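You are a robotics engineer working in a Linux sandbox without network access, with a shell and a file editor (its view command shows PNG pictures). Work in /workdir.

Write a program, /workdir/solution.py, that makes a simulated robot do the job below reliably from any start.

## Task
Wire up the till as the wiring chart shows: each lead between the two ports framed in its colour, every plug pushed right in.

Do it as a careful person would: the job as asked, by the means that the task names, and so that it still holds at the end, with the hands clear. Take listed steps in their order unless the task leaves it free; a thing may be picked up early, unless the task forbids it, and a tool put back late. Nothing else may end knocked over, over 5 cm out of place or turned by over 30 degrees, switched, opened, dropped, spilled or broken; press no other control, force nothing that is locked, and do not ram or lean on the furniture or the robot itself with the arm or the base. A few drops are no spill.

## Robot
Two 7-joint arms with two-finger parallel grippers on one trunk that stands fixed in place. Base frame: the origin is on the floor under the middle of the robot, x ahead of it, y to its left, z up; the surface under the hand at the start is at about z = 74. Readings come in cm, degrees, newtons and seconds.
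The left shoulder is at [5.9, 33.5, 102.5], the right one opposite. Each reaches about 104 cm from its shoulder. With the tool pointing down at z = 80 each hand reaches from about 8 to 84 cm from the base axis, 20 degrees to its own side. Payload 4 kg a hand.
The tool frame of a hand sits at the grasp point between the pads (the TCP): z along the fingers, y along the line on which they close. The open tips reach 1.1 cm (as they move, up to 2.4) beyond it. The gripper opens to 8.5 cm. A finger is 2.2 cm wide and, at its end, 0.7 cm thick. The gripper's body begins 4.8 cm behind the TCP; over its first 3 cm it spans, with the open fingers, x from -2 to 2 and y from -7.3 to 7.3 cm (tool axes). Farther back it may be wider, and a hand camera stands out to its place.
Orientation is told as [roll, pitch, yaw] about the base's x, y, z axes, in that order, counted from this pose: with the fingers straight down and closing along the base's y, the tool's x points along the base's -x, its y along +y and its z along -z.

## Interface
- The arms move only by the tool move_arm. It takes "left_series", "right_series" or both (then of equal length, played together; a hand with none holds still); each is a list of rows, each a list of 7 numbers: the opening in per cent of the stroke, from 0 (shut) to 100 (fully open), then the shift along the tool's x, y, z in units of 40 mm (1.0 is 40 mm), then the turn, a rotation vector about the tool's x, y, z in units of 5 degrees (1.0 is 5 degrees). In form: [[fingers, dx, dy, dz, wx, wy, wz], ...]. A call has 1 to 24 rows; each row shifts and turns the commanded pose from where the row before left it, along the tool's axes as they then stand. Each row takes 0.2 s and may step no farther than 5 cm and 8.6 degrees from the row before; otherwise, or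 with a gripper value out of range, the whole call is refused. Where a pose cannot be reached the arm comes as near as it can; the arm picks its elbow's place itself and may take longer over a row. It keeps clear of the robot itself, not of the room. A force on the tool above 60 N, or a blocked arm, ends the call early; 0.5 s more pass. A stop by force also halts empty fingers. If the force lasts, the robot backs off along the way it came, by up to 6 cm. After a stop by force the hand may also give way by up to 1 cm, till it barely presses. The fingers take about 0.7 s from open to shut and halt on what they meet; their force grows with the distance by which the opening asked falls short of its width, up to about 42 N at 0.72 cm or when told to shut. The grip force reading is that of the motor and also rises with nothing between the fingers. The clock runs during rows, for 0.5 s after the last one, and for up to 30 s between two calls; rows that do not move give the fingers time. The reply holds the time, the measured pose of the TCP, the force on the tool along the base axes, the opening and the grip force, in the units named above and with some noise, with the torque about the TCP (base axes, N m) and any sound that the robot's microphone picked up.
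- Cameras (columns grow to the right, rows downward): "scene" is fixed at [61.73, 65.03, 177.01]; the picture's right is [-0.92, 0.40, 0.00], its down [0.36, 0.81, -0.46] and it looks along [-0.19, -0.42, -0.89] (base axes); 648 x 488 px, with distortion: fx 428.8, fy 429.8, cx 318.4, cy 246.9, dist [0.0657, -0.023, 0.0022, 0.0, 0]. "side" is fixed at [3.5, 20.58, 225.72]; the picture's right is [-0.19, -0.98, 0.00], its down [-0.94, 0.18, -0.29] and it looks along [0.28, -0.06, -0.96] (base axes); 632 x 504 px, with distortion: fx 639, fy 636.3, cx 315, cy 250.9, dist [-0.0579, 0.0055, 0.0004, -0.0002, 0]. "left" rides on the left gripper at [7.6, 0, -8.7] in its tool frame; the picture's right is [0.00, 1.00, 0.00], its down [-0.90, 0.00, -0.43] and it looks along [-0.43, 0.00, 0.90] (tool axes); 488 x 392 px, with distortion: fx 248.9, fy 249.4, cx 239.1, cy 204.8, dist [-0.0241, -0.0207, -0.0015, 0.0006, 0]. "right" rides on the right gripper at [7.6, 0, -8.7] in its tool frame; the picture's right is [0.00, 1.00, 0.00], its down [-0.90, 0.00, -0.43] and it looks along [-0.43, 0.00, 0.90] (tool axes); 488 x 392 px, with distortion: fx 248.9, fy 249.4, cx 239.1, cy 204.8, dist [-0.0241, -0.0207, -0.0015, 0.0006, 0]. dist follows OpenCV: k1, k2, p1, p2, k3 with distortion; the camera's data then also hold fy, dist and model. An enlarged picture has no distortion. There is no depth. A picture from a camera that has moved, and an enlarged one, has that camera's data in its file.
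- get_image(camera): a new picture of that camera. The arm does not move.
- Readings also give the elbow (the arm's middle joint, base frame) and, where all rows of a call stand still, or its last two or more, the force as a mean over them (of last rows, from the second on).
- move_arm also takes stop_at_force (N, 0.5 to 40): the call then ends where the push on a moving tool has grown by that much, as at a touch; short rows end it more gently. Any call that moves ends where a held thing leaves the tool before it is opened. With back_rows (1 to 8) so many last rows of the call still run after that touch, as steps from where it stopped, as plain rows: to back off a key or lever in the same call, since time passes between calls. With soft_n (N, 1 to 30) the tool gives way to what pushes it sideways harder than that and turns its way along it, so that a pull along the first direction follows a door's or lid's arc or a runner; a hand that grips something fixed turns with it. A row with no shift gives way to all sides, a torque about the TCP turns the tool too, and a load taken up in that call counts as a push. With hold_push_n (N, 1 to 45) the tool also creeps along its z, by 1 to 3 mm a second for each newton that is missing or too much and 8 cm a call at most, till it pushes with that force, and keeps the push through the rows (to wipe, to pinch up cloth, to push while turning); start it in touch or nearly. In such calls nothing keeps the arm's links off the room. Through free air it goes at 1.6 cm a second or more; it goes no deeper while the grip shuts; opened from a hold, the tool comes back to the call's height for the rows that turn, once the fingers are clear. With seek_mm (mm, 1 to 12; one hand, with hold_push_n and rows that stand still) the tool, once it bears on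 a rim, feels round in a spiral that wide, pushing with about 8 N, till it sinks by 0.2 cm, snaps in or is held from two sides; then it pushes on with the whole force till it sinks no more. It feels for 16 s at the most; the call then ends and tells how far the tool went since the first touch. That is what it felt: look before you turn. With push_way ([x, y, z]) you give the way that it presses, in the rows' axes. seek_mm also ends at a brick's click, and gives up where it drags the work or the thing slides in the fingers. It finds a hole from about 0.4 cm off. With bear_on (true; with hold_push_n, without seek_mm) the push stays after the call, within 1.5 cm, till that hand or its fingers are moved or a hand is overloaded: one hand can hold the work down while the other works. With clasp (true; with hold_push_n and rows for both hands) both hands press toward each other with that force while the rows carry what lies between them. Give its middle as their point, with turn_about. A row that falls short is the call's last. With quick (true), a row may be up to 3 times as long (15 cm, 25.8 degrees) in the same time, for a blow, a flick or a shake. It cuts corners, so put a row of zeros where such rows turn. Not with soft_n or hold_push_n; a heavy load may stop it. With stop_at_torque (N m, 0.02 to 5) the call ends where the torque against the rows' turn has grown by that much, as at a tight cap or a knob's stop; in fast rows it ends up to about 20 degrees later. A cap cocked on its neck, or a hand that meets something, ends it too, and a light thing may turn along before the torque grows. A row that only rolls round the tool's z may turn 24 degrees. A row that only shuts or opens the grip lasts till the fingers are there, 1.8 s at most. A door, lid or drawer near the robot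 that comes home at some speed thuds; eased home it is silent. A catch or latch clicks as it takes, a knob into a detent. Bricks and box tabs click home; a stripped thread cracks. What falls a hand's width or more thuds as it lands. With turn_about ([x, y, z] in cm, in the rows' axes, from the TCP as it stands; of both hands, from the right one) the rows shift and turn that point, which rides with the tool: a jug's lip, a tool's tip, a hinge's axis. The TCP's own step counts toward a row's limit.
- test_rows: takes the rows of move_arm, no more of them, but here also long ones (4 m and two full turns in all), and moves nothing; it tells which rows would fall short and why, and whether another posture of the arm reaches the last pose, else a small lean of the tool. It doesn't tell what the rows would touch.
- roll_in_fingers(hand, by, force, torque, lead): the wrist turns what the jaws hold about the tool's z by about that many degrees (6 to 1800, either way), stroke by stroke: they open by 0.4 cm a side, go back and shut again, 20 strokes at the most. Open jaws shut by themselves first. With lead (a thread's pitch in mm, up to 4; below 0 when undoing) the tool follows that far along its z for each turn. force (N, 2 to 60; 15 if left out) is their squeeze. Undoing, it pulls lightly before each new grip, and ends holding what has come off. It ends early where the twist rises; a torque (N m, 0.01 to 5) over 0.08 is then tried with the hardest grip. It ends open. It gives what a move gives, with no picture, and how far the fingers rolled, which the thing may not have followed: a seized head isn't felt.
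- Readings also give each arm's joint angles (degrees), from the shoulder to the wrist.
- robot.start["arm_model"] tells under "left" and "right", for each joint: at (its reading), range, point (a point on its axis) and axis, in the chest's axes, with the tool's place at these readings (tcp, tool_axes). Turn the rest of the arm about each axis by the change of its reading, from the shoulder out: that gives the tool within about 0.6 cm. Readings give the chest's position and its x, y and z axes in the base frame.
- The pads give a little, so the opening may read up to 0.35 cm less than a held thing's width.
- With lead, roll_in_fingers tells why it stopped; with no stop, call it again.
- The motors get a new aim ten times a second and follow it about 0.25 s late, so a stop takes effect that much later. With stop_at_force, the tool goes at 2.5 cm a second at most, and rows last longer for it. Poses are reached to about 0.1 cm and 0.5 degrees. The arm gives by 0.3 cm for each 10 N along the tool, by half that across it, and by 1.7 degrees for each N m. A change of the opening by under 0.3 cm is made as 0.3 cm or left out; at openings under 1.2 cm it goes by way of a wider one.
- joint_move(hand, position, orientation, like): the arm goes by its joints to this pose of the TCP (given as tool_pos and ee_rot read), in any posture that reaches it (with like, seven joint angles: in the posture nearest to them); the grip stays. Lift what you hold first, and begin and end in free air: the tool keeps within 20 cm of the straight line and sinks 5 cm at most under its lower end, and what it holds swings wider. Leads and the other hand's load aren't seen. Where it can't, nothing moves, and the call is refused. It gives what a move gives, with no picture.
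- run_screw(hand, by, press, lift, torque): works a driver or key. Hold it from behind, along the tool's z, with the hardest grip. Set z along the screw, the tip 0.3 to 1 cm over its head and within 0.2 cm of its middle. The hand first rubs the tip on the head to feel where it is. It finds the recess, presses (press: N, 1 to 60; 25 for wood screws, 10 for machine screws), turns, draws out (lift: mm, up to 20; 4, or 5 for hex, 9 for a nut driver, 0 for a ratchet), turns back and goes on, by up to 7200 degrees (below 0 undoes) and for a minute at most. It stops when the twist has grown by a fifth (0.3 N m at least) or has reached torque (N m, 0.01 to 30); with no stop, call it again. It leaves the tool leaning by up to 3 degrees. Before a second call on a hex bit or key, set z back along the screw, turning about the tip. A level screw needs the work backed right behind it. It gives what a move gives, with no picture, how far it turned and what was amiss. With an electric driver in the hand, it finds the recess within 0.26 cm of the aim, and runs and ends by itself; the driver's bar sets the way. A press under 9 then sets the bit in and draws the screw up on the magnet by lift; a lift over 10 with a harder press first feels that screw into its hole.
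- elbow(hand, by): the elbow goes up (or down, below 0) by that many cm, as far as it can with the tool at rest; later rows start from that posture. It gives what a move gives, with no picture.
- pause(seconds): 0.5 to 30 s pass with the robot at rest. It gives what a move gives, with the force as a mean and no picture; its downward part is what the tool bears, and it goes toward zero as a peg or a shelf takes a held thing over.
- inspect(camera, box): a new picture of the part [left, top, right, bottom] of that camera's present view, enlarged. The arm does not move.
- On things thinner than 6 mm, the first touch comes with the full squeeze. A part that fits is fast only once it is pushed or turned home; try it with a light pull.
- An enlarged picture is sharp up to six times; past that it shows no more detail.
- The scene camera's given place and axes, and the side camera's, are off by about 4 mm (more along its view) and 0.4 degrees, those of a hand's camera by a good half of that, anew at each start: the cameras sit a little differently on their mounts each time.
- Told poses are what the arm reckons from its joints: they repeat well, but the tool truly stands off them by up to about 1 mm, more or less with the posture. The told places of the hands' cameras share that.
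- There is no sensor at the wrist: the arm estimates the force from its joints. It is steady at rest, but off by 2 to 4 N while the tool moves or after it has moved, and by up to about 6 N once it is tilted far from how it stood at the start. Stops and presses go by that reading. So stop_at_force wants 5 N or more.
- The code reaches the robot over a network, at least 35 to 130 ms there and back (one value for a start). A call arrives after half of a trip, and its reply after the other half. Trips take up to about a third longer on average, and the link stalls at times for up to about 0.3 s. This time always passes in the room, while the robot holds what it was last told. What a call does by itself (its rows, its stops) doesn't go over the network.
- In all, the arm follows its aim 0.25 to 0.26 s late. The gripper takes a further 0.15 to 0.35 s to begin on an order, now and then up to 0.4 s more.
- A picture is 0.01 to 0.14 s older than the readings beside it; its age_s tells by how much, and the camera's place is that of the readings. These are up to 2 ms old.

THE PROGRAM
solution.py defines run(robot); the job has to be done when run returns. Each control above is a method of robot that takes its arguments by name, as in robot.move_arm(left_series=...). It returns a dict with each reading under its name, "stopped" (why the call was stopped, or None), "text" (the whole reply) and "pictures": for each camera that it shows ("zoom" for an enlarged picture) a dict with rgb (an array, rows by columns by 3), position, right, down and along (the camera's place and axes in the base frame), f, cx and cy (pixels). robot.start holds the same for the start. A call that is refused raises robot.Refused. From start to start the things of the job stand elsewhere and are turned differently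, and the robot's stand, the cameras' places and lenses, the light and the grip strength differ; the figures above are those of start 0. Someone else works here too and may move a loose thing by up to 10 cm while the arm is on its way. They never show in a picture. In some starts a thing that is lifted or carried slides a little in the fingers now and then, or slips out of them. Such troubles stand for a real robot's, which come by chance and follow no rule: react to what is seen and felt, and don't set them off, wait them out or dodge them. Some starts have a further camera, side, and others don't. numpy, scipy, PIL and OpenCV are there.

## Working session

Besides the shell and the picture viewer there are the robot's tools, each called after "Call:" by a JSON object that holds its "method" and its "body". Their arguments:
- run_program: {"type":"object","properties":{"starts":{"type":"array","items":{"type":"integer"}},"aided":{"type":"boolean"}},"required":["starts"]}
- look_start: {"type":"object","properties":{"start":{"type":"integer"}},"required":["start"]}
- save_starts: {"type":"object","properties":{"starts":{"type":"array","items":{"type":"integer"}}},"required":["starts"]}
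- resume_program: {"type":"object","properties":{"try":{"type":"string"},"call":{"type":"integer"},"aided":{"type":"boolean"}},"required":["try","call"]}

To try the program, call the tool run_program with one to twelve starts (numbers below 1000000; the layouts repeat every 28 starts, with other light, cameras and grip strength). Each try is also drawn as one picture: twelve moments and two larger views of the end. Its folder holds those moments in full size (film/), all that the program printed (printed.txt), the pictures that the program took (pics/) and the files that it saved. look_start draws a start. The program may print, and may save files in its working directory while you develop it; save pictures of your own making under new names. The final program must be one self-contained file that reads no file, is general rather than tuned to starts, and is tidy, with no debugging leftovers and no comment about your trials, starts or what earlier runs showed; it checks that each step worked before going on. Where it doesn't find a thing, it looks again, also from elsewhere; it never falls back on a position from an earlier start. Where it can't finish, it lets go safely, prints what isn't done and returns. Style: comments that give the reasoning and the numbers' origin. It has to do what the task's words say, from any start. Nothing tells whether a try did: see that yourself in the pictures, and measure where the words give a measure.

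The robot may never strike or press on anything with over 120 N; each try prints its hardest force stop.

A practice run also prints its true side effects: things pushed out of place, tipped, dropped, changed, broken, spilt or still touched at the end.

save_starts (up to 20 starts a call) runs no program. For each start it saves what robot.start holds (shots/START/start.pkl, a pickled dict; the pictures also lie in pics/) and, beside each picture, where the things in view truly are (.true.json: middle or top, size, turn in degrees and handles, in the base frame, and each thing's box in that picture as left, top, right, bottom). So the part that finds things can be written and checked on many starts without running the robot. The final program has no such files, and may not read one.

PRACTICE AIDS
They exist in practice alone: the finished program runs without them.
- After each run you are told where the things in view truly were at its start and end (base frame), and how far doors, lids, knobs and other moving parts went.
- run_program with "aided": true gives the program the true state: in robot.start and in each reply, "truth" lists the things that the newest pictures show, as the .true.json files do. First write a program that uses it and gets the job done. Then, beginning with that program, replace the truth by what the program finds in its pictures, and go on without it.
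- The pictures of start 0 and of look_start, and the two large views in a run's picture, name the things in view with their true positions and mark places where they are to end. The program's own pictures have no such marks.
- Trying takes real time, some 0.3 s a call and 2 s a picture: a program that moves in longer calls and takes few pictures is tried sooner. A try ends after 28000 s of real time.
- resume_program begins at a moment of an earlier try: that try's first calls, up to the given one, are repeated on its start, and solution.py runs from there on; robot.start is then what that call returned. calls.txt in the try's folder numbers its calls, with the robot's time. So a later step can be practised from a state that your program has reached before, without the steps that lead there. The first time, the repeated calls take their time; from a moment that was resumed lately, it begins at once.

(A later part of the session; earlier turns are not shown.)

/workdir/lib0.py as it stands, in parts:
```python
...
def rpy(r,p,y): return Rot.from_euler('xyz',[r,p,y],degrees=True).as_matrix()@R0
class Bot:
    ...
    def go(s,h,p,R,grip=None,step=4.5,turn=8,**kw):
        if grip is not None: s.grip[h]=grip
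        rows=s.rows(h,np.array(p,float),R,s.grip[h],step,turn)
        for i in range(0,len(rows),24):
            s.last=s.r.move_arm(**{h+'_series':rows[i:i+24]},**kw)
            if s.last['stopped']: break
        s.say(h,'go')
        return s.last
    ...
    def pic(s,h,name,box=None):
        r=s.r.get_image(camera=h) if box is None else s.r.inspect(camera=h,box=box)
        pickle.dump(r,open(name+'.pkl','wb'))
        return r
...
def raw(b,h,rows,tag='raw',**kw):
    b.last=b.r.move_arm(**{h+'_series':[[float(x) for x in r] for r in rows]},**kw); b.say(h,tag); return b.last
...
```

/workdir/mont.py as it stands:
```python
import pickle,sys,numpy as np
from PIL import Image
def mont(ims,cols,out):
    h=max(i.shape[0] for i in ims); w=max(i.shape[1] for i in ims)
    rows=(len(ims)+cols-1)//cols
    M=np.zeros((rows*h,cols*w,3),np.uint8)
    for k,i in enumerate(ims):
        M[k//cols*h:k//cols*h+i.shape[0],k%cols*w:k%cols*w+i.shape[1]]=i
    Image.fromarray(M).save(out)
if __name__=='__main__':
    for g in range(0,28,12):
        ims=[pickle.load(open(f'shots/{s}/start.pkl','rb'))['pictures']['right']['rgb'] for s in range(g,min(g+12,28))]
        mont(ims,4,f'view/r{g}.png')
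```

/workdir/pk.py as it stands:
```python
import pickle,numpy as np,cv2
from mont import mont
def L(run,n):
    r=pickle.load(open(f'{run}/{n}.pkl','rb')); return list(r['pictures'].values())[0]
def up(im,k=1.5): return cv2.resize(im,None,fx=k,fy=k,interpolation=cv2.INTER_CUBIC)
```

Call:
{"method": "resume_program", "body": {"try": "005_start0", "call": 52}}

```text
start 0: the program ran to its end; ended at 101 s after 50 calls; force stops 0; side effects: none; picture: runs/007_start0/film.png
truly, at the start (base frame, cm): yellow lead middle [30.1, 14.5, 74.3]; yellow plug middle [43.2, 10.6, 74.5], turned -87.0 degrees; yellow plug middle [42.3, 20.5, 74.5], turned -85.0 degrees; blue lead middle [29.5, 27.2, 74.3]; blue plug middle [43.2, 28.5, 74.7], turned -63.0 degrees; blue plug middle [38.7, 37.4, 74.7], turned -63.0 degrees; green lead middle [36.4, -16.9, 74.3]; green plug middle [48.6, -11.0, 74.5], turned -86.0 degrees; green plug middle [49.3, -20.9, 74.5], turned -86.0 degrees; red lead middle [37.0, 4.2, 74.3]; red plug middle [50.4, 7.9, 74.6], turned -96.0 degrees; red plug middle [49.3, -2.1, 74.6], turned -96.0 degrees; white lead middle [36.3, -32.5, 74.3]; white plug middle [48.6, -26.7, 74.6], turned -86.0 degrees; white plug middle [49.3, -36.6, 74.6], turned -86.0 degrees; card terminal middle [63.0, -20.5, 77.6], turned -90.0 degrees
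truly, at the end (base frame, cm): yellow lead middle [30.1, 14.5, 74.3]; yellow plug middle [43.2, 10.6, 74.5], turned -87.0 degrees; yellow plug middle [42.3, 20.5, 74.5], turned -85.0 degrees; blue lead middle [29.5, 27.2, 74.3]; blue plug middle [43.2, 28.5, 74.7], turned -63.0 degrees; blue plug middle [38.7, 37.4, 74.7], turned -63.0 degrees; green lead middle [40.6, -7.9, 75.0]; green plug middle [54.9, 0.0, 77.9], turned -90.0 degrees; green plug middle [49.5, -20.7, 74.5], turned -111.0 degrees; red lead middle [37.0, 4.2, 74.3]; red plug middle [50.4, 7.9, 74.6], turned -96.0 degrees; red plug middle [49.3, -2.1, 74.6], turned -96.0 degrees; white lead middle [36.3, -32.5, 74.3]; white plug middle [48.6, -26.7, 74.6], turned -86.0 degrees; white plug middle [49.3, -36.6, 74.6], turned -86.0 degrees; till middle [63.1, 0.0, 86.0], turned -90.0 degrees
p 1.79 41.5 stop None
[0.14, 0, 0] right t 78.6 [53.66, 0.06, 80.15] [-0.6, -13.4, 0.4] F [-28.6, -7.5, 8.0] T [0.07, 0.35, -0.19] gap 1.79 42.1 stop None
[0.14, 0, 0] right t 79.7 [53.66, 0.06, 80.15] [-0.6, -13.3, 0.4] F [-31.4, -8.0, 9.4] T [0.04, 0.25, -0.16] gap 1.79 41.4 stop None
[0.14, 0, 0] right t 80.9 [53.64, 0.06, 80.15] [-0.6, -13.2, 0.4] F [-33.1, -9.0, 10.1] T [0.03, 0.31, -0.15] gap 1.79 41.5 stop None
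[0.14, 0, 0] right t 82.0 [53.66, 0.06, 80.15] [-0.7, -12.8, 0.4] F [-36.2, -9.9, 11.3] T [0.03, 0.34, -0.17] gap 1.79 41.7 stop None
[0.14, 0, 0] right t 83.1 [53.68, 0.06, 80.15] [-0.7, -12.7, 0.4] F [-37.5, -9.9, 11.8] T [0.01, 0.36, -0.17] gap 1.79 41.6 stop None
[0.14, 0, 0] right t 84.3 [53.74, 0.07, 80.14] [-0.8, -12.5, 0.4] F [-40.3, -10.9, 11.4] T [-0.05, 0.31, -0.17] gap 1.79 41.5 stop None
[-0.3, 0, 0] right t 85.5 [53.73, 0.06, 80.12] [-0.7, -12.8, 0.4] F [-34.7, -8.2, 7.9] T [-0.03, 0.23, -0.14] gap 1.79 41.8 stop None
[-0.3, 0, 0] right t 86.6 [53.72, 0.06, 80.11] [-0.6, -13.0, 0.4] F [-31.4, -7.3, 6.7] T [0.0, 0.17, -0.13] gap 1.79 41.2 stop None
[-0.3, 0, 0] right t 87.7 [53.7, 0.05, 80.09] [-0.5, -13.3, 0.3] F [-26.8, -6.3, 4.9] T [0.02, 0.1, -0.07] gap 1.79 41.1 stop None
[-0.3, 0, 0] right t 88.9 [53.68, 0.07, 80.09] [-0.4, -13.6, 0.3] F [-21.7, -5.3, 3.1] T [0.05, 0.05, -0.01] gap 1.79 41.3 stop None
[-0.3, 0, 0] right t 90.0 [53.67, 0.06, 80.07] [-0.3, -13.9, 0.3] F [-17.6, -3.9, 1.6] T [-0.03, 0.01, -0.01] gap 1.79 41.9 stop None
[-0.3, 0, 0] right t 91.2 [53.65, 0.06, 80.06] [-0.2, -14.2, 0.2] F [-12.4, -3.3, 0.1] T [0.0, -0.07, 0.03] gap 1.79 42.0 stop None
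[-0.3, 0, 0] right t 92.3 [53.64, 0.05, 80.04] [0.0, -14.5, 0.2] F [-5.7, -0.7, -3.7] T [0.05, -0.13, 0.04] gap 1.79 41.7 stop None
[-0.3, 0, 0] right t 93.4 [53.63, 0.03, 80.03] [0.1, -14.7, 0.2] F [-2.3, 0.4, -7.5] T [0.09, -0.11, 0.12] gap 1.79 41.7 stop None
[-0.3, 0, 0] right t 94.6 [53.63, 0.02, 80.03] [0.2, -14.8, 0.1] F [1.5, 1.3, -8.9] T [0.09, -0.13, 0.13] gap 1.79 41.8 stop None
open right t 96.5 [53.64, 0.03, 80.04] [0.2, -14.8, 0.1] F [0.4, -1.6, -1.9] T [0.16, -0.21, 0.1] gap 2.69 0.0 stop None
go right t 97.5 [53.36, -0.0, 86.23] [-0.2, -15.3, -0.2] F [0.8, -0.8, -0.9] T [0.06, -0.1, 0.11] gap 2.69 0.1 stop None
go right t 99.2 [60.09, 0.03, 91.95] [-0.1, 0.0, -0.1] F [0.5, 0.7, -1.3] T [-0.1, 0.01, -0.08] gap 8.48 0.1 stop None
go right t 101.0 [44.94, -5.02, 105.05] [-0.1, -0.2, -0.1] F [1.0, 0.3, -0.5] T [-0.01, 0.04, -0.02] gap 8.48 0.1 stop None
```

```bash
cd /workdir; cat runs/007*/printed.txt; python3 -c "
from pk import *
import glob
R=glob.glob('runs/007*')[0]
mont([up(L(R,n)['rgb'],1.25) for n in 'z0 zend zopen ztop top top2'.split() if glob.glob(R+'/'+n+'.pkl')],3,'view/a.png')
"
```

```text
[2.0, 0, -0.3] right t 52.3 [52.08, -0.02, 80.22] [0.1, -15.1, 0.1] F [1.4, -0.6, 0.3] T [0.06, 0.14, 0.03] gap 1.79 42.0 stop None
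[0.14, 0, 0] right t 53.5 [52.21, 0.03, 80.23] [0.1, -15.1, 0.1] F [1.4, -0.3, -1.1] T [-0.07, 0.06, 0.07] gap 1.79 41.6 stop None
[0.14, 0, 0] right t 54.6 [52.35, -0.02, 80.24] [0.1, -15.1, 0.1] F [1.7, -0.3, -1.2] T [0.02, 0.08, 0.02] gap 1.79 42.1 stop None
[0.14, 0, 0] right t 55.7 [52.49, -0.02, 80.27] [0.1, -15.2, 0.1] F [0.1, -0.6, -0.6] T [0.08, -0.07, 0.21] gap 1.79 41.9 stop None
[0.14, 0, 0] right t 56.9 [52.61, 0.01, 80.26] [0.1, -15.1, 0.1] F [-1.9, -0.5, -1.4] T [-0.03, -0.13, 0.17] gap 1.79 41.4 stop None
[0.14, 0, 0] right t 58.0 [52.69, 0.04, 80.27] [0.0, -15.0, 0.1] F [-3.3, -0.6, 0.0] T [-0.03, 0.0, 0.11] gap 1.79 41.3 stop None
[0.14, 0, 0] right t 59.1 [52.73, 0.02, 80.27] [0.0, -14.9, 0.2] F [-5.2, -0.8, 0.5] T [-0.04, 0.0, 0.12] gap 1.79 41.9 stop None
[0.14, 0, 0] right t 60.3 [52.75, 0.01, 80.28] [0.0, -14.9, 0.2] F [-6.0, -1.1, 1.0] T [-0.01, 0.0, 0.14] gap 1.79 42.0 stop None
[0.14, 0, 0] right t 61.5 [52.77, 0.02, 80.28] [-0.1, -14.9, 0.1] F [-8.6, -2.4, 3.2] T [-0.04, -0.03, 0.1] gap 1.79 41.6 stop None
[0.14, 0, 0] right t 62.6 [52.91, -0.01, 80.26] [-0.1, -14.8, 0.2] F [-9.6, -2.7, 3.2] T [0.07, -0.11, 0.11] gap 1.79 41.4 stop None
[0.14, 0, 0] right t 63.8 [52.95, -0.0, 80.27] [-0.2, -14.7, 0.1] F [-10.9, -3.8, 4.6] T [0.03, 0.01, 0.06] gap 1.79 42.4 stop None
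[0.14, 0, 0] right t 64.9 [52.98, 0.02, 80.31] [-0.2, -14.6, 0.1] F [-12.5, -3.2, 4.8] T [-0.08, -0.04, 0.07] gap 1.79 42.1 stop None
[0.14, 0, 0] right t 66.0 [53.03, 0.02, 80.32] [-0.2, -14.6, 0.2] F [-13.4, -3.1, 5.6] T [-0.09, 0.03, 0.06] gap 1.79 41.9 stop None
[0.14, 0, 0] right t 67.2 [53.42, 0.01, 80.28] [-0.1, -14.7, 0.1] F [-11.4, -2.7, 5.1] T [-0.07, -0.31, -0.07] gap 1.79 41.9 stop None
    >> heard: snap
[0.14, 0, 0] right t 68.3 [53.42, 0.01, 80.28] [-0.2, -14.7, 0.0] F [-13.1, -3.6, 6.1] T [-0.09, -0.32, -0.1] gap 1.79 41.6 stop None
[0.14, 0, 0] right t 69.5 [53.42, 0.01, 80.29] [-0.2, -14.6, 0.1] F [-15.9, -3.3, 6.8] T [-0.09, -0.33, -0.15] gap 1.79 41.9 stop None
[0.14, 0, 0] right t 70.6 [53.43, 0.01, 80.29] [-0.3, -14.5, 0.1] F [-18.3, -4.6, 7.7] T [-0.1, -0.33, -0.14] gap 1.79 41.7 stop None
[0.14, 0, 0] right t 71.8 [53.43, 0.01, 80.29] [-0.3, -14.5, 0.2] F [-19.6, -4.5, 8.1] T [-0.1, -0.31, -0.14] gap 1.79 41.6 stop None
[0.14, 0, 0] right t 72.9 [53.52, 0.06, 80.25] [-0.3, -14.3, 0.2] F [-20.9, -5.7, 6.9] T [0.02, -0.22, -0.11] gap 1.79 41.7 stop None
[0.14, 0, 0] right t 74.0 [53.53, 0.06, 80.24] [-0.4, -14.2, 0.2] F [-22.3, -6.3, 7.5] T [0.01, -0.2, -0.09] gap 1.79 42.1 stop None
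[0.14, 0, 0] right t 75.2 [53.54, 0.06, 80.22] [-0.5, -14.0, 0.3] F [-25.7, -6.9, 8.2] T [0.0, -0.1, -0.09] gap 1.79 42.5 stop None
[0.14, 0, 0] right t 76.3 [53.55, 0.06, 80.22] [-0.5, -13.8, 0.3] F [-26.9, -6.4, 7.2] T [0.0, -0.07, -0.09] gap 1.79 41.9 stop None
[0.14, 0, 0] right t 77.5 [53.61, 0.06, 80.17] [-0.6, -13.6, 0.3] F [-29.1, -7.6, 7.6] T [0.03, -0.04, -0.13] gap 1.79 41.5 stop None
[0.14, 0, 0] right t 78.6 [53.66, 0.06, 80.15] [-0.6, -13.4, 0.4] F [-28.6, -7.5, 8.0] T [0.07, 0.35, -0.19] gap 1.79 42.1 stop None
[0.14, 0, 0] right t 79.7 [53.66, 0.06, 80.15] [-0.6, -13.3, 0.4] F [-31.4, -8.0, 9.4] T [0.04, 0.25, -0.16] gap 1.79 41.4 stop None
[0.14, 0, 0] right t 80.9 [53.64, 0.06, 80.15] [-0.6, -13.2, 0.4] F [-33.1, -9.0, 10.1] T [0.03, 0.31, -0.15] gap 1.79 41.5 stop None
[0.14, 0, 0] right t 82.0 [53.66, 0.06, 80.15] [-0.7, -12.8, 0.4] F [-36.2, -9.9, 11.3] T [0.03, 0.34, -0.17] gap 1.79 41.7 stop None
[0.14, 0, 0] right t 83.1 [53.68, 0.06, 80.15] [-0.7, -12.7, 0.4] F [-37.5, -9.9, 11.8] T [0.01, 0.36, -0.17] gap 1.79 41.6 stop None
[0.14, 0, 0] right t 84.3 [53.74, 0.07, 80.14] [-0.8, -12.5, 0.4] F [-40.3, -10.9, 11.4] T [-0.05, 0.31, -0.17] gap 1.79 41.5 stop None
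[-0.3, 0, 0] right t 85.5 [53.73, 0.06, 80.12] [-0.7, -12.8, 0.4] F [-34.7, -8.2, 7.9] T [-0.03, 0.23, -0.14] gap 1.79 41.8 stop None
[-0.3, 0, 0] right t 86.6 [53.72, 0.06, 80.11] [-0.6, -13.0, 0.4] F [-31.4, -7.3, 6.7] T [0.0, 0.17, -0.13] gap 1.79 41.2 stop None
[-0.3, 0, 0] right t 87.7 [53.7, 0.05, 80.09] [-0.5, -13.3, 0.3] F [-26.8, -6.3, 4.9] T [0.02, 0.1, -0.07] gap 1.79 41.1 stop None
[-0.3, 0, 0] right t 88.9 [53.68, 0.07, 80.09] [-0.4, -13.6, 0.3] F [-21.7, -5.3, 3.1] T [0.05, 0.05, -0.01] gap 1.79 41.3 stop None
[-0.3, 0, 0] right t 90.0 [53.67, 0.06, 80.07] [-0.3, -13.9, 0.3] F [-17.6, -3.9, 1.6] T [-0.03, 0.01, -0.01] gap 1.79 41.9 stop None
[-0.3, 0, 0] right t 91.2 [53.65, 0.06, 80.06] [-0.2, -14.2, 0.2] F [-12.4, -3.3, 0.1] T [0.0, -0.07, 0.03] gap 1.79 42.0 stop None
[-0.3, 0, 0] right t 92.3 [53.64, 0.05, 80.04] [0.0, -14.5, 0.2] F [-5.7, -0.7, -3.7] T [0.05, -0.13, 0.04] gap 1.79 41.7 stop None
[-0.3, 0, 0] right t 93.4 [53.63, 0.03, 80.03] [0.1, -14.7, 0.2] F [-2.3, 0.4, -7.5] T [0.09, -0.11, 0.12] gap 1.79 41.7 stop None
[-0.3, 0, 0] right t 94.6 [53.63, 0.02, 80.03] [0.2, -14.8, 0.1] F [1.5, 1.3, -8.9] T [0.09, -0.13, 0.13] gap 1.79 41.8 stop None
open right t 96.5 [53.64, 0.03, 80.04] [0.2, -14.8, 0.1] F [0.4, -1.6, -1.9] T [0.16, -0.21, 0.1] gap 2.69 0.0 stop None
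go right t 97.5 [53.36, -0.0, 86.23] [-0.2, -15.3, -0.2] F [0.8, -0.8, -0.9] T [0.06, -0.1, 0.11] gap 2.69 0.1 stop None
go right t 99.2 [60.09, 0.03, 91.95] [-0.1, 0.0, -0.1] F [0.5, 0.7, -1.3] T [-0.1, 0.01, -0.08] gap 8.48 0.1 stop None
go right t 101.0 [44.94, -5.02, 105.05] [-0.1, -0.2, -0.1] F [1.0, 0.3, -0.5] T [-0.01, 0.04, -0.02] gap 8.48 0.1 stop None
```

View /workdir/view/a.png

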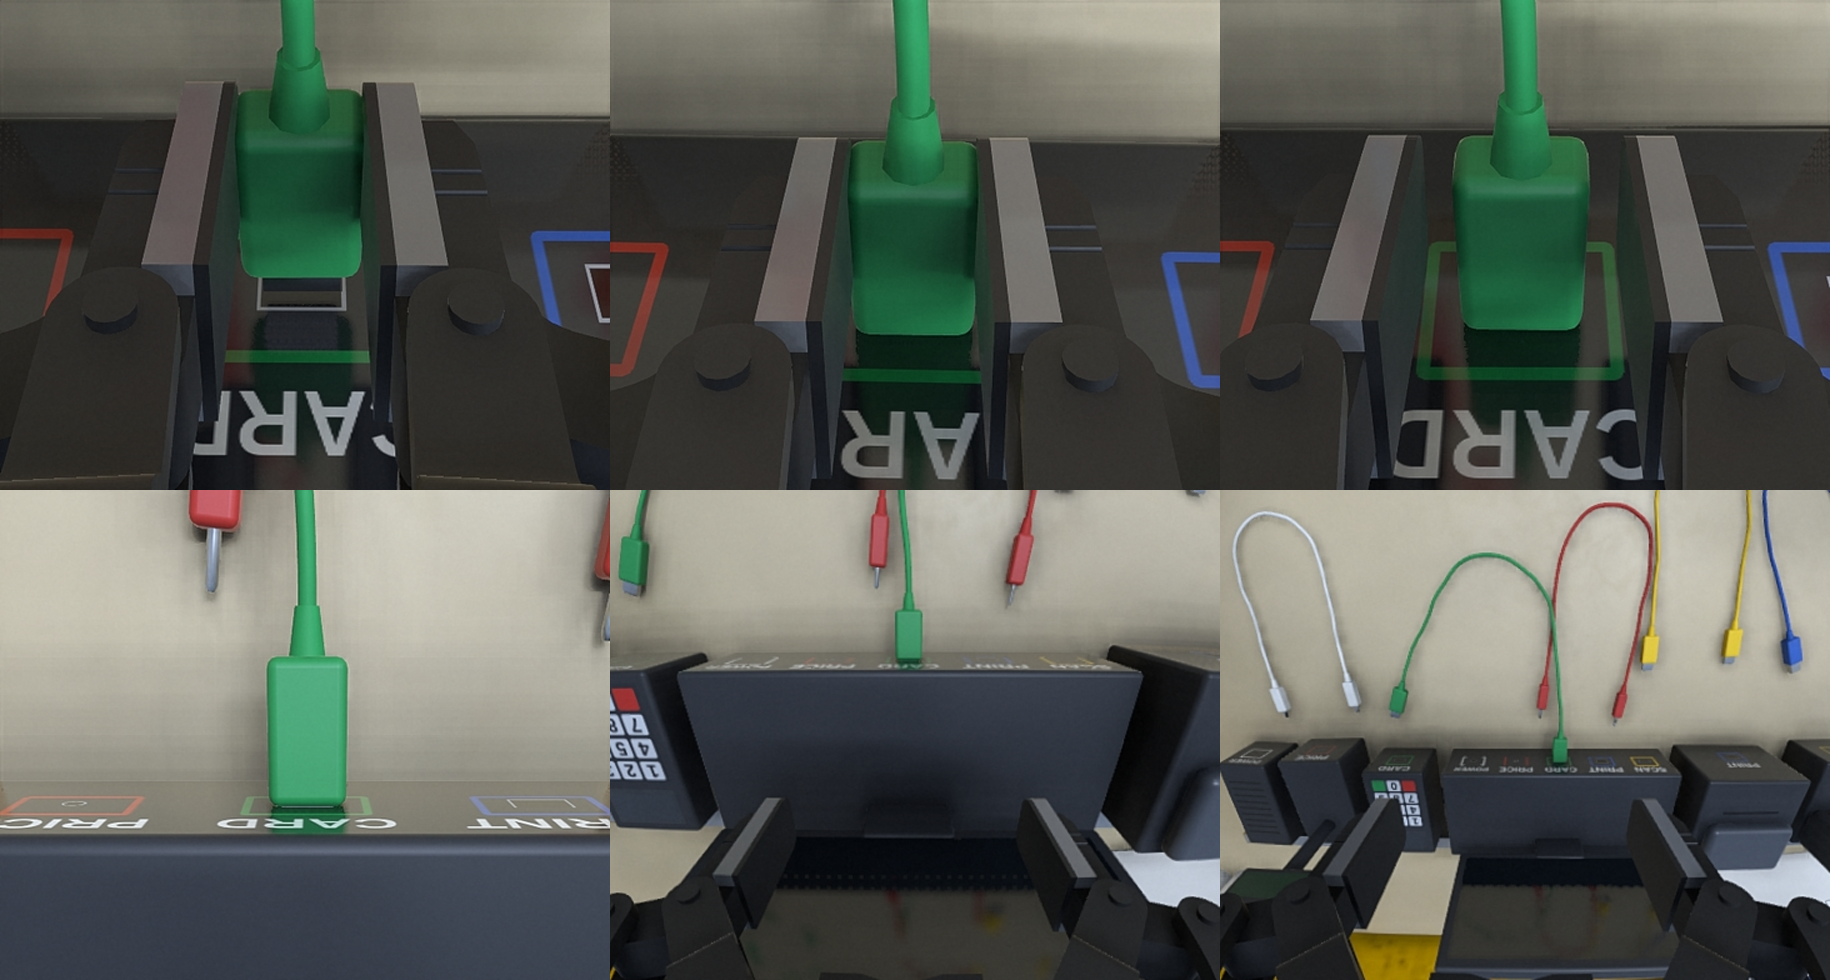

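```bash
cd /workdir; cat > meas2.py <<'E'
from pk import *
from PIL import Image
R='runs/004_start0'
def proj(c,P):
    d=np.asarray(P)-c['position']; z=d@c['along']
    return np.stack([c['cx']+c['f']*(d@c['right'])/z, c['cy']+c['f']*(d@c['down'])/z],-1)
ims=[]
for n,p,yaw,hh in (('w',(48.6,-26.7),4,1.3),('g',(48.6,-11),4,1.1),('r',(49.3,-2.1),-6,1.2),('y',(43.2,10.6),3,1.1),('b',(43.2,28.5),27,1.4)):
    c=L(R,n+'_top'); a=np.radians(yaw); ax=np.array([np.cos(a),np.sin(a),0]); s=np.array([-ax[1],ax[0],0])
    U,V=np.meshgrid(np.arange(-1.8,1.8,.01),np.arange(-4.5,4.5,.01))
    P=np.array([*p,74+hh/2])+U[...,None]*s+V[...,None]*ax
    uv=proj(c,P).astype(np.float32)
    im=cv2.remap(c['rgb'],uv[...,0],uv[...,1],cv2.INTER_CUBIC)
    for k in range(0,900,10): im[k,:(30 if k%100==50 else 15 if k%50==0 else 6)]=0
    for k in range(0,360,10): im[:(30 if k%100==80 else 8),k]=0
    ims.append(im); print(n,c['position'])
mont(ims,5,'view/a.png')
E
python3 meas2.py
cat > kin.py <<'E'
import pickle,numpy as np
from scipy.spatial.transform import Rotation as Rot
from lib0 import rpy
d=pickle.load(open('shots/0/start.pkl','rb'))
def fk(h,q):
    m=d['arm_model'][h]; R=np.eye(3); t=np.array(d['chest position'],float); pts=[];axs=[]
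    for p,a,dq in zip(m['point'],m['axis'],np.array(q)-m['at']):
        p=np.array(p); a=np.array(a); pts.append(R@p+t); axs.append(R@a)
        Q=Rot.from_rotvec(a*np.radians(dq)).as_matrix(); t=t+R@(p-Q@p); R=R@Q
    return R@m['tcp']+t, R@np.array(m['tool_axes']).T, np.array(pts), np.array(axs)
if __name__=='__main__':
    p,R,pts,ax=fk('right',[27.8, 43.6, -12.7, 106.0, 44.7, 25.4, 103.8]); print(p,R.round(2)); print(pts.round(1))
    p,R,pts,ax=fk('right',[0]*7); print(p,R.round(2)); print(pts.round(1),ax.round(2))
    p,R,pts,ax=fk('left',[0]*7); print(p,R.round(2)); print(pts.round(1),ax.round(2))
E
python3 kin.py
```

```text
w [ 49.11 -26.82  97.71]
g [ 49.02 -10.88  97.67]
r [49.71 -2.03 97.64]
y [43.7  10.47 97.84]
b [43.42 28.45 97.71]
[49.93482569 -6.48513263 76.64486786] [[-0.97  0.    0.26]
 [ 0.    1.   -0.  ]
 [-0.26 -0.   -0.97]]
[[  6.  -33.   89.6]
 [  6.3 -33.5 102.5]
 [ 19.4 -27.3 117.7]
 [ 31.8 -20.  133.1]
 [ 38.4 -10.8 115.5]
 [ 41.9  -6.4 106.5]
 [ 46.3  -6.5  90.4]]
[  6.0104117  -32.85893794 206.95384186] [[-1. -0.  0.]
 [ 0. -1. -0.]
 [ 0. -0.  1.]]
[[  6.  -33.   89.6]
 [  6.  -33.5 102.5]
 [  6.  -34.2 123.5]
 [  6.  -33.5 144.6]
 [  6.  -32.9 165.4]
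 [  6.  -32.9 176. ]
 [  6.  -32.9 192.8]] [[ 0.  0.  1.]
 [-0.  1.  0.]
 [ 0. -0. -1.]
 [-0.  1.  0.]
 [-0.  0. -1.]
 [ 0.  1.  0.]
 [-0.  0. -1.]]
[  6.03100376  32.86277396 206.95508987] [[-1. -0.  0.]
 [ 0. -1. -0.]
 [ 0. -0.  1.]]
[[  6.   33.   89.6]
 [  6.   33.5 102.5]
 [  6.   34.2 123.5]
 [  6.   33.5 144.6]
 [  6.   32.9 165.4]
 [  6.   32.9 176. ]
 [  6.   32.9 192.8]] [[ 0.  0. -1.]
 [ 0.  1.  0.]
 [ 0.  0.  1.]
 [ 0.  1.  0.]
 [ 0. -0.  1.]
 [ 0.  1.  0.]
 [ 0. -0.  1.]]
```

View /workdir/view/a.png

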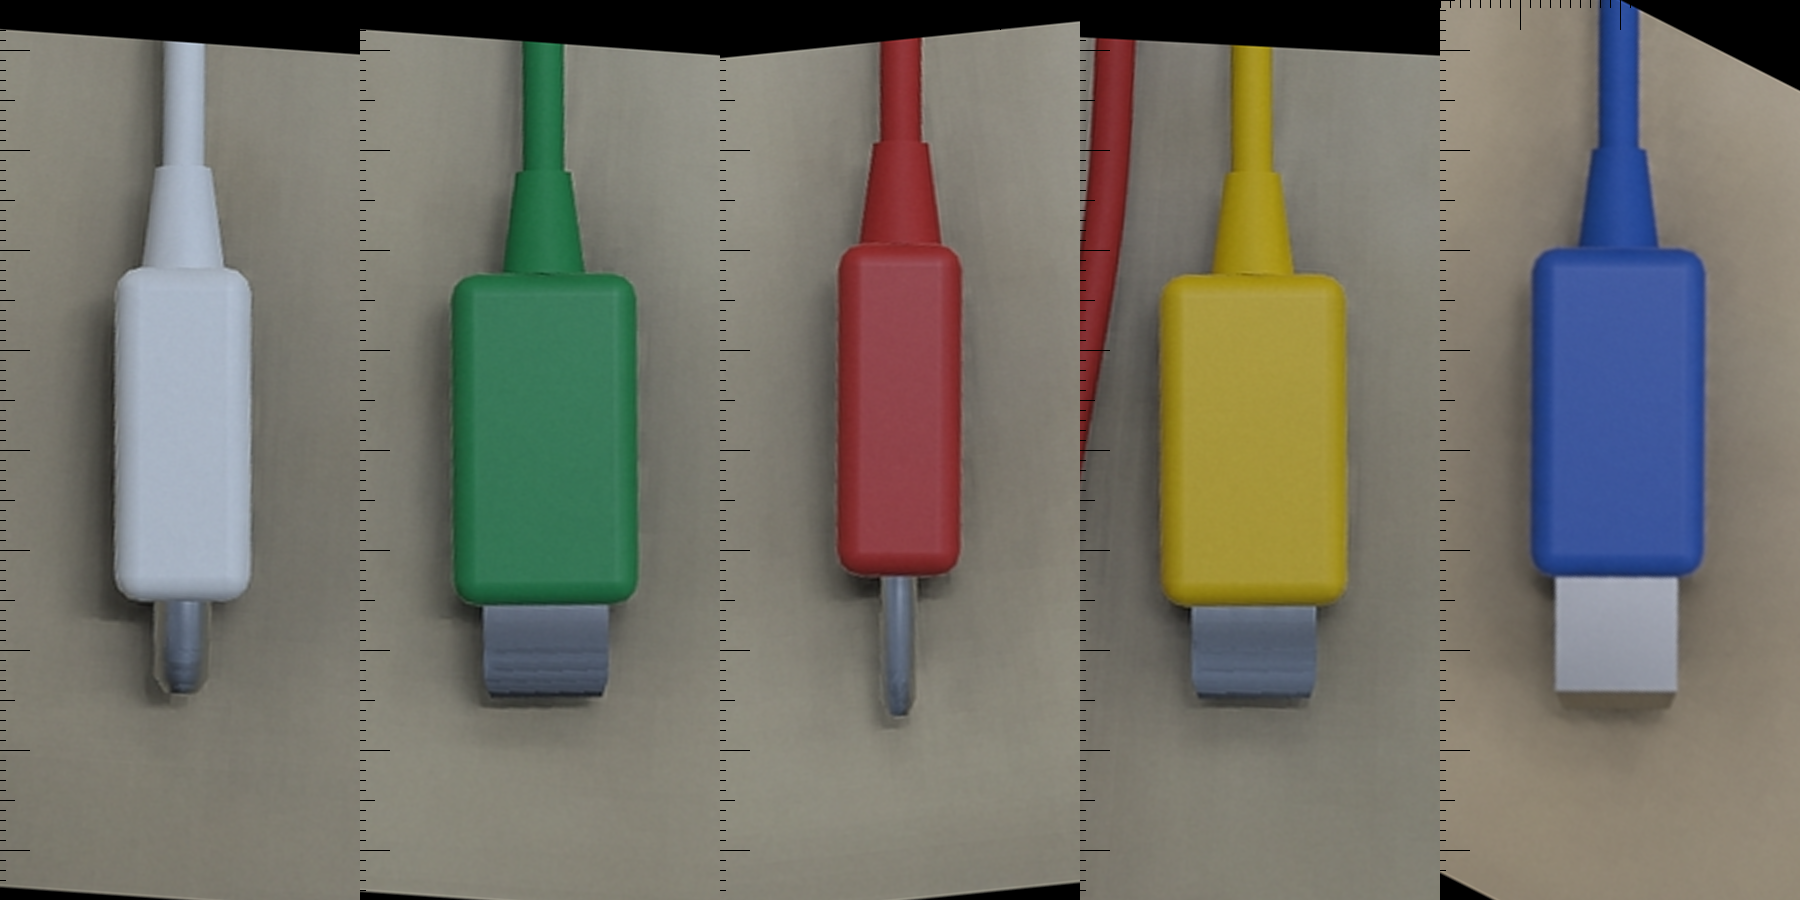

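```bash
cd /workdir; cat lib0.py > solution.py; cat >> solution.py <<'E'
def run(robot):
    b=Bot(robot); b.say=lambda *a:None
    for h,y in (('right',-22),('left',18)) if robot.start['right_tool_pos'][1]>-22 else (('left',18),('right',-22)):
        b.go(h,[42,y,97],rpy(0,-28,0))
    for h,y in (('right',-22),('left',18)):
        b.pic(h,h+'_s'); b.pic(h,h+'_s0',[0,90,244,286]); b.pic(h,h+'_s1',[122,90,366,286]); b.pic(h,h+'_s2',[244,90,488,286])
        j=b.last[h+'_joint angles']
        b.go(h,[45,y,97],rpy(0,15,0),grip=50)
        raw(b,h,[[50,0,0,0,0,0,0]])
        b.pic(h,h+'_f0',[160,190,320,318])
        b.pic(h,h+'_t')
        b.pic(h,h+'_f',[160,190,320,318])
        pickle.dump(b.last,open(h+'_state.pkl','wb'))
        print(h,j,b.last[h+'_joint angles'])
        b.go(h,[45,y,100],rpy(0,0,0),grip=100)
E
```

```text
(no output)
```

Call:
{"method": "run_program", "body": {"starts": [6,9,14,5,30,43,53,57]}}

```text
start 6: the program ran to its end; ended at 12 s after 22 calls; force stops 0; side effects: none; picture: runs/008_start6/film.png
truly, at the start (base frame, cm): yellow lead middle [26.9, 11.3, 74.3]; yellow plug middle [38.9, 4.9, 74.5], turned -96.0 degrees; yellow plug middle [40.0, 14.8, 74.5], turned -96.0 degrees; blue lead middle [32.3, 33.8, 74.3]; blue plug middle [39.3, 22.0, 74.7], turned -128.0 degrees; blue plug middle [45.5, 29.8, 74.7], turned -128.0 degrees; green lead middle [28.6, -19.1, 74.3]; green plug middle [42.7, -14.2, 74.5], turned -88.0 degrees; green plug middle [39.6, -23.7, 74.6], turned -82.0 degrees; red lead middle [30.9, -4.9, 74.3]; red plug middle [43.9, -0.4, 74.6], turned -92.0 degrees; red plug middle [43.6, -10.4, 74.6], turned -92.0 degrees; white lead middle [31.2, -30.3, 74.4]; white plug middle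 [44.3, -28.5, 74.6], turned -104.0 degrees; white plug middle [42.6, -38.4, 74.6], turned -103.0 degrees; receipt printer middle [55.9, 18.9, 79.9], turned -89.0 degrees
truly, at the end (base frame, cm): yellow lead middle [26.9, 11.3, 74.3]; yellow plug middle [38.9, 4.9, 74.5], turned -96.0 degrees; yellow plug middle [40.0, 14.8, 74.5], turned -96.0 degrees; blue lead middle [32.3, 33.8, 74.3]; blue plug middle [39.3, 22.0, 74.7], turned -128.0 degrees; blue plug middle [45.5, 29.8, 74.7], turned -128.0 degrees; green lead middle [28.6, -19.1, 74.3]; green plug middle [42.7, -14.2, 74.5], turned -88.0 degrees; green plug middle [39.6, -23.7, 74.6], turned -82.0 degrees; red lead middle [30.9, -4.9, 74.3]; red plug middle [43.9, -0.4, 74.6], turned -92.0 degrees; red plug middle [43.6, -10.4, 74.6], turned -92.0 degrees; white lead middle [31.2, -30.3, 74.4]; white plug middle [44.3, -28.5, 74.6], turned -104.0 degrees; white plug middle [42.6, -38.4, 74.6], turned -103.0 degrees; receipt printer middle [55.9, 18.9, 79.9], turned -89.0 degrees
right [-47.9, 8.6, -80.2, 128.4, 44.1, 32.8, 115.5] [-22.0, 43.2, -65.2, 85.0, 28.9, 87.6, 135.5]
left [-14.8, 6.8, -53.4, 125.8, 42.0, 34.2, 110.9] [-12.3, 39.1, -53.2, 83.1, 21.4, 84.6, 138.5]

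start 9: the program ran to its end; ended at 14 s after 22 calls; force stops 0; side effects: none; picture: runs/008_start9/film.png
truly, at the start (base frame, cm): yellow lead middle [33.7, 21.2, 74.3]; yellow plug middle [45.6, 14.7, 74.5], turned -97.0 degrees; yellow plug middle [46.8, 24.6, 74.5], turned -97.0 degrees; blue lead middle [36.6, 43.7, 74.3]; blue plug middle [49.0, 37.7, 74.7], turned -95.0 degrees; blue plug middle [49.8, 47.7, 74.7], turned -95.0 degrees; green lead middle [34.3, -10.0, 74.3]; green plug middle [45.8, -2.8, 74.5], turned -80.0 degrees; green plug middle [47.6, -12.7, 74.5], turned -80.0 degrees; red lead middle [39.8, 7.3, 74.3]; red plug middle [52.6, 13.9, 74.6], turned -90.0 degrees; red plug middle [52.6, 3.9, 74.6], turned -90.0 degrees; white lead middle [42.2, -27.0, 74.3]; white plug middle [55.4, -30.1, 74.6], turned -125.0 degrees; white plug middle [49.7, -38.3, 74.6], turned -125.0 degrees; receipt printer middle [66.6, 28.4, 79.9], turned -86.0 degrees
truly, at the end (base frame, cm): yellow lead middle [33.7, 21.2, 74.3]; yellow plug middle [45.6, 14.7, 74.5], turned -97.0 degrees; yellow plug middle [46.8, 24.6, 74.5], turned -97.0 degrees; blue lead middle [36.6, 43.7, 74.3]; blue plug middle [49.0, 37.7, 74.7], turned -95.0 degrees; blue plug middle [49.8, 47.7, 74.7], turned -95.0 degrees; green lead middle [34.3, -10.0, 74.3]; green plug middle [45.8, -2.8, 74.5], turned -80.0 degrees; green plug middle [47.6, -12.7, 74.5], turned -80.0 degrees; red lead middle [39.8, 7.3, 74.3]; red plug middle [52.6, 13.9, 74.6], turned -90.0 degrees; red plug middle [52.6, 3.9, 74.6], turned -90.0 degrees; white lead middle [42.2, -27.0, 74.3]; white plug middle [55.4, -30.1, 74.6], turned -125.0 degrees; white plug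 middle [49.7, -38.3, 74.6], turned -125.0 degrees; price display middle [68.0, -25.3, 84.4], turned -90.0 degrees
right [-17.9, 1.6, -44.9, 128.9, 29.7, 27.5, 129.6] [-13.9, 35.1, -45.0, 85.2, 17.0, 83.1, 147.3]
left [-30.1, 13.3, -74.1, 125.5, 52.2, 40.5, 100.6] [-17.2, 46.1, -68.3, 82.7, 31.2, 89.1, 129.1]

start 14: the program ran to its end; ended at 14 s after 22 calls; force stops 0; side effects: none; picture: runs/008_start14/film.png
truly, at the start (base frame, cm): yellow lead middle [46.6, 7.1, 74.3]; yellow plug middle [59.8, 3.8, 74.5], turned -82.0 degrees; yellow plug middle [58.4, 13.7, 74.5], turned -82.0 degrees; blue lead middle [50.9, 27.6, 74.3]; blue plug middle [64.6, 27.4, 74.7], turned -69.0 degrees; blue plug middle [61.1, 36.8, 74.7], turned -69.0 degrees; green lead middle [46.2, -10.1, 74.3]; green plug middle [59.2, -6.3, 74.5], turned -88.0 degrees; green plug middle [58.3, -16.1, 74.5], turned -95.0 degrees; red lead middle [49.7, -9.0, 74.4]; red plug middle [60.5, -1.7, 74.6], turned -82.0 degrees; red plug middle [64.1, -11.4, 74.6], turned -81.0 degrees; white lead middle [50.2, -46.0, 74.3]; white plug middle [59.6, -36.2, 74.6], turned -65.0 degrees; white plug middle [63.8, -45.2, 74.6], turned -65.0 degrees
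truly, at the end (base frame, cm): yellow lead middle [46.6, 7.1, 74.3]; yellow plug middle [59.8, 3.8, 74.5], turned -82.0 degrees; yellow plug middle [58.4, 13.7, 74.5], turned -82.0 degrees; blue lead middle [50.9, 27.6, 74.3]; blue plug middle [64.6, 27.4, 74.7], turned -69.0 degrees; blue plug middle [61.1, 36.8, 74.7], turned -69.0 degrees; green lead middle [46.2, -10.1, 74.3]; green plug middle [59.2, -6.3, 74.5], turned -88.0 degrees; green plug middle [58.3, -16.1, 74.5], turned -95.0 degrees; red lead middle [49.7, -9.0, 74.4]; red plug middle [60.5, -1.7, 74.6], turned -82.0 degrees; red plug middle [64.1, -11.4, 74.6], turned -81.0 degrees; white lead middle [50.2, -46.0, 74.3]; white plug middle [59.6, -36.2, 74.6], turned -65.0 degrees; white plug middle [63.8, -45.2, 74.6], turned -65.0 degrees; receipt printer middle [78.0, 18.5, 79.9], turned -90.0 degrees
right [-18.5, 1.9, -45.8, 128.7, 30.4, 28.0, 128.6] [-14.3, 35.5, -46.2, 85.2, 17.7, 83.0, 146.7]
left [11.2, 4.0, -24.6, 126.1, 34.5, 31.8, 117.9] [2.8, 31.0, -23.8, 83.9, 5.8, 80.8, 153.9]

start 5: the program ran to its end; ended at 13 s after 22 calls; force stops 0; side effects: none; picture: runs/008_start5/film.png
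truly, at the start (base frame, cm): yellow lead middle [42.2, 16.5, 74.3]; yellow plug middle [55.7, 15.0, 74.5], turned -75.0 degrees; yellow plug middle [53.1, 24.6, 74.5], turned -75.0 degrees; blue lead middle [37.7, 34.6, 74.3]; blue plug middle [51.3, 36.7, 74.7], turned -60.0 degrees; blue plug middle [46.3, 45.4, 74.7], turned -60.0 degrees; green lead middle [33.3, -10.7, 74.3]; green plug middle [45.2, -4.8, 74.6], turned -89.0 degrees; green plug middle [46.5, -15.3, 74.6], turned -88.0 degrees; red lead middle [41.4, -10.2, 74.4]; red plug middle [49.1, 1.3, 74.6], turned -56.0 degrees; red plug middle [54.7, -7.0, 74.6], turned -53.0 degrees; white lead middle [40.5, -13.6, 74.4]; white plug middle [54.3, -14.5, 74.7], turned -112.0 degrees; white plug middle [49.6, -23.2, 74.6], turned -115.0 degrees; card terminal middle [68.0, -15.5, 77.6], turned -90.0 degrees
truly, at the end (base frame, cm): yellow lead middle [42.2, 16.5, 74.3]; yellow plug middle [55.7, 15.0, 74.5], turned -75.0 degrees; yellow plug middle [53.1, 24.6, 74.5], turned -75.0 degrees; blue lead middle [37.7, 34.6, 74.3]; blue plug middle [51.3, 36.7, 74.7], turned -60.0 degrees; blue plug middle [46.3, 45.4, 74.7], turned -60.0 degrees; green lead middle [33.3, -10.7, 74.3]; green plug middle [45.2, -4.8, 74.6], turned -89.0 degrees; green plug middle [46.5, -15.3, 74.6], turned -88.0 degrees; red lead middle [41.4, -10.2, 74.4]; red plug middle [49.1, 1.3, 74.6], turned -56.0 degrees; red plug middle [54.7, -7.0, 74.6], turned -53.0 degrees; white lead middle [40.5, -13.6, 74.4]; white plug middle [54.3, -14.5, 74.7], turned -112.0 degrees; white plug middle [49.6, -23.2, 74.6], turned -115.0 degrees; price display middle [68.0, -25.3, 84.4], turned -90.0 degrees
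right [-15.3, 1.4, -41.9, 128.9, 28.6, 27.5, 130.6] [-13.2, 34.8, -44.2, 85.2, 16.8, 82.8, 147.6]
left [-24.3, 9.1, -64.4, 125.5, 45.3, 36.1, 107.6] [-15.1, 42.6, -61.3, 82.9, 26.8, 86.8, 133.5]

start 30: the program ran to its end; ended at 13 s after 22 calls; force stops 0; side effects: none; picture: runs/008_start30/film.png
truly, at the start (base frame, cm): yellow lead middle [32.0, 14.2, 74.2]; yellow plug middle [43.6, 7.1, 74.6], turned -100.0 degrees; yellow plug middle [45.3, 17.1, 74.5], turned -100.0 degrees; blue lead middle [37.4, 30.0, 74.3]; blue plug middle [49.0, 22.6, 74.7], turned -101.0 degrees; blue plug middle [50.9, 32.4, 74.7], turned -101.0 degrees; green lead middle [42.1, -17.1, 74.3]; green plug middle [52.6, -8.4, 74.5], turned -72.0 degrees; green plug middle [55.6, -17.9, 74.5], turned -72.0 degrees; red lead middle [39.1, 2.7, 74.3]; red plug middle [51.1, 9.7, 74.6], turned -82.0 degrees; red plug middle [52.7, -0.2, 74.6], turned -81.0 degrees; white lead middle [40.5, -35.6, 74.3]; white plug middle [48.1, -24.3, 74.6], turned -56.0 degrees; white plug middle [53.8, -32.6, 74.6], turned -56.0 degrees; receipt printer middle [68.0, 28.5, 79.9], turned -90.0 degrees
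truly, at the end (base frame, cm): yellow lead middle [32.0, 14.2, 74.2]; yellow plug middle [43.6, 7.1, 74.6], turned -100.0 degrees; yellow plug middle [45.3, 17.1, 74.5], turned -100.0 degrees; blue lead middle [37.4, 30.0, 74.3]; blue plug middle [49.0, 22.6, 74.7], turned -101.0 degrees; blue plug middle [50.9, 32.4, 74.7], turned -101.0 degrees; green lead middle [42.1, -17.1, 74.3]; green plug middle [52.6, -8.4, 74.5], turned -72.0 degrees; green plug middle [55.6, -17.9, 74.5], turned -72.0 degrees; red lead middle [39.1, 2.7, 74.3]; red plug middle [51.1, 9.7, 74.6], turned -82.0 degrees; red plug middle [52.7, -0.2, 74.6], turned -81.0 degrees; white lead middle [40.5, -35.6, 74.3]; white plug middle [48.1, -24.3, 74.6], turned -56.0 degrees; white plug middle [53.8, -32.6, 74.6], turned -56.0 degrees; price display middle [68.0, -25.3, 84.4], turned -90.0 degrees
right [8.6, 0.7, -18.5, 129.3, 28.2, 27.7, 130.5] [-0.1, 29.5, -20.5, 85.9, 5.0, 80.5, 159.4]
left [136.5, -17.3, 89.6, 128.5, 56.9, 44.8, 96.0] [157.4, -48.9, 104.0, 85.8, 35.4, 91.1, 126.0]

start 43: the program ran to its end; ended at 12 s after 22 calls; force stops 0; side effects: none; picture: runs/008_start43/film.png
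truly, at the start (base frame, cm): yellow lead middle [41.2, 26.6, 74.3]; yellow plug middle [53.7, 21.3, 74.5], turned -91.0 degrees; yellow plug middle [53.9, 31.3, 74.5], turned -91.0 degrees; blue lead middle [37.2, 39.5, 74.3]; blue plug middle [50.8, 37.6, 74.7], turned -77.0 degrees; blue plug middle [48.6, 47.3, 74.7], turned -77.0 degrees; green lead middle [32.0, -6.5, 74.2]; green plug middle [45.1, -3.2, 74.5], turned -98.0 degrees; green plug middle [43.8, -13.1, 74.5], turned -98.0 degrees; red lead middle [42.7, 5.0, 74.3]; red plug middle [54.0, 13.0, 74.6], turned -76.0 degrees; red plug middle [56.5, 3.3, 74.6], turned -76.0 degrees; white lead middle [36.1, -31.5, 74.3]; white plug middle [48.0, -24.9, 74.6], turned -82.0 degrees; white plug middle [49.3, -34.8, 74.6], turned -82.0 degrees; receipt printer middle [68.0, 28.5, 79.9], turned -90.0 degrees
truly, at the end (base frame, cm): yellow lead middle [41.2, 26.6, 74.3]; yellow plug middle [53.7, 21.3, 74.5], turned -91.0 degrees; yellow plug middle [53.9, 31.3, 74.5], turned -91.0 degrees; blue lead middle [37.2, 39.5, 74.3]; blue plug middle [50.8, 37.6, 74.7], turned -77.0 degrees; blue plug middle [48.6, 47.3, 74.7], turned -77.0 degrees; green lead middle [32.0, -6.5, 74.2]; green plug middle [45.1, -3.2, 74.5], turned -98.0 degrees; green plug middle [43.8, -13.1, 74.5], turned -98.0 degrees; red lead middle [42.7, 5.0, 74.3]; red plug middle [54.0, 13.0, 74.6], turned -76.0 degrees; red plug middle [56.5, 3.3, 74.6], turned -76.0 degrees; white lead middle [36.1, -31.5, 74.3]; white plug middle [48.0, -24.9, 74.6], turned -82.0 degrees; white plug middle [49.3, -34.8, 74.6], turned -82.0 degrees; price display middle [65.0, -25.7, 84.4], turned -90.0 degrees
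right [-7.0, 1.2, -34.2, 129.0, 29.2, 27.7, 129.8] [-8.6, 32.2, -35.0, 85.5, 11.8, 81.5, 152.8]
left [-17.6, 7.2, -56.1, 125.7, 42.2, 34.4, 110.5] [-13.6, 40.5, -56.7, 83.1, 23.8, 85.4, 136.1]

start 53: the program ran to its end; ended at 13 s after 22 calls; force stops 0; side effects: none; picture: runs/008_start53/film.png
truly, at the start (base frame, cm): yellow lead middle [31.6, 3.9, 74.4]; yellow plug middle [44.8, 1.5, 74.5], turned -83.0 degrees; yellow plug middle [43.1, 11.2, 74.5], turned -82.0 degrees; blue lead middle [30.9, 30.4, 74.3]; blue plug middle [44.3, 33.7, 74.7], turned -55.0 degrees; blue plug middle [38.5, 41.9, 74.7], turned -55.0 degrees; green lead middle [28.7, -19.9, 74.3]; green plug middle [38.7, -10.7, 74.5], turned -69.0 degrees; green plug middle [42.3, -20.1, 74.5], turned -69.0 degrees; red lead middle [31.8, 2.7, 74.4]; red plug middle [45.5, 6.0, 74.6], turned -91.0 degrees; red plug middle [43.7, -3.9, 74.6], turned -96.0 degrees; white lead middle [30.6, -33.0, 74.3]; white plug middle [44.2, -31.9, 74.6], turned -107.0 degrees; white plug middle [41.3, -41.4, 74.6], turned -107.0 degrees; receipt printer middle [56.7, 23.4, 79.9], turned -87.0 degrees
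truly, at the end (base frame, cm): yellow lead middle [31.6, 3.9, 74.4]; yellow plug middle [44.8, 1.5, 74.5], turned -83.0 degrees; yellow plug middle [43.1, 11.2, 74.5], turned -82.0 degrees; blue lead middle [30.9, 30.4, 74.3]; blue plug middle [44.3, 33.7, 74.7], turned -55.0 degrees; blue plug middle [38.5, 41.9, 74.7], turned -55.0 degrees; green lead middle [28.7, -19.9, 74.3]; green plug middle [38.7, -10.7, 74.5], turned -69.0 degrees; green plug middle [42.3, -20.1, 74.5], turned -69.0 degrees; red lead middle [31.8, 2.7, 74.4]; red plug middle [45.5, 6.0, 74.6], turned -91.0 degrees; red plug middle [43.7, -3.9, 74.6], turned -96.0 degrees; white lead middle [30.6, -33.0, 74.3]; white plug middle [44.2, -31.9, 74.6], turned -107.0 degrees; white plug middle [41.3, -41.4, 74.6], turned -107.0 degrees; receipt printer middle [56.7, 23.4, 79.9], turned -87.0 degrees
right [-7.8, 1.3, -34.4, 128.7, 27.8, 27.8, 131.3] [-9.7, 32.3, -37.2, 86.0, 13.1, 81.2, 151.5]
left [11.9, 3.9, -23.8, 126.1, 34.3, 31.7, 118.0] [0.1, 31.8, -28.5, 83.9, 8.2, 80.9, 151.4]

start 57: the program ran to its end; ended at 14 s after 22 calls; force stops 0; side effects: none; picture: runs/008_start57/film.png
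truly, at the start (base frame, cm): yellow lead middle [33.1, 2.3, 74.4]; yellow plug middle [47.0, 3.2, 74.5], turned -69.0 degrees; yellow plug middle [42.3, 11.8, 74.5], turned -67.0 degrees; blue lead middle [31.2, 29.1, 74.3]; blue plug middle [41.8, 20.4, 74.7], turned -108.0 degrees; blue plug middle [44.9, 29.9, 74.7], turned -108.0 degrees; green lead middle [26.4, -8.7, 74.4]; green plug middle [39.6, -10.6, 74.5], turned -116.0 degrees; green plug middle [34.9, -19.5, 74.5], turned -118.0 degrees; red lead middle [35.7, -13.3, 74.4]; red plug middle [46.9, -7.6, 74.6], turned -74.0 degrees; red plug middle [49.8, -17.2, 74.6], turned -73.0 degrees; white lead middle [37.5, -38.1, 74.3]; white plug middle [50.7, -34.9, 74.6], turned -98.0 degrees; white plug middle [49.3, -44.8, 74.6], turned -98.0 degrees; receipt printer middle [60.4, 12.1, 79.9], turned -88.0 degrees
truly, at the end (base frame, cm): yellow lead middle [33.1, 2.3, 74.4]; yellow plug middle [47.0, 3.2, 74.5], turned -69.0 degrees; yellow plug middle [42.3, 11.8, 74.5], turned -67.0 degrees; blue lead middle [31.2, 29.1, 74.3]; blue plug middle [41.8, 20.4, 74.7], turned -108.0 degrees; blue plug middle [44.9, 29.9, 74.7], turned -108.0 degrees; green lead middle [26.4, -8.7, 74.4]; green plug middle [39.6, -10.6, 74.5], turned -116.0 degrees; green plug middle [34.9, -19.5, 74.5], turned -118.0 degrees; red lead middle [35.7, -13.3, 74.4]; red plug middle [46.9, -7.6, 74.6], turned -74.0 degrees; red plug middle [49.8, -17.2, 74.6], turned -73.0 degrees; white lead middle [37.5, -38.1, 74.3]; white plug middle [50.7, -34.9, 74.6], turned -98.0 degrees; white plug middle [49.3, -44.8, 74.6], turned -98.0 degrees; receipt printer middle [60.4, 12.1, 79.9], turned -88.0 degrees
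right [114.1, 18.3, 106.6, 131.7, -26.5, 27.7, -170.5] [49.4, 38.7, 63.7, 87.9, -31.0, 90.1, -162.1]
left [12.0, 3.9, -24.0, 126.1, 34.9, 31.8, 117.2] [1.9, 31.5, -25.5, 83.7, 6.7, 81.2, 152.8]
```

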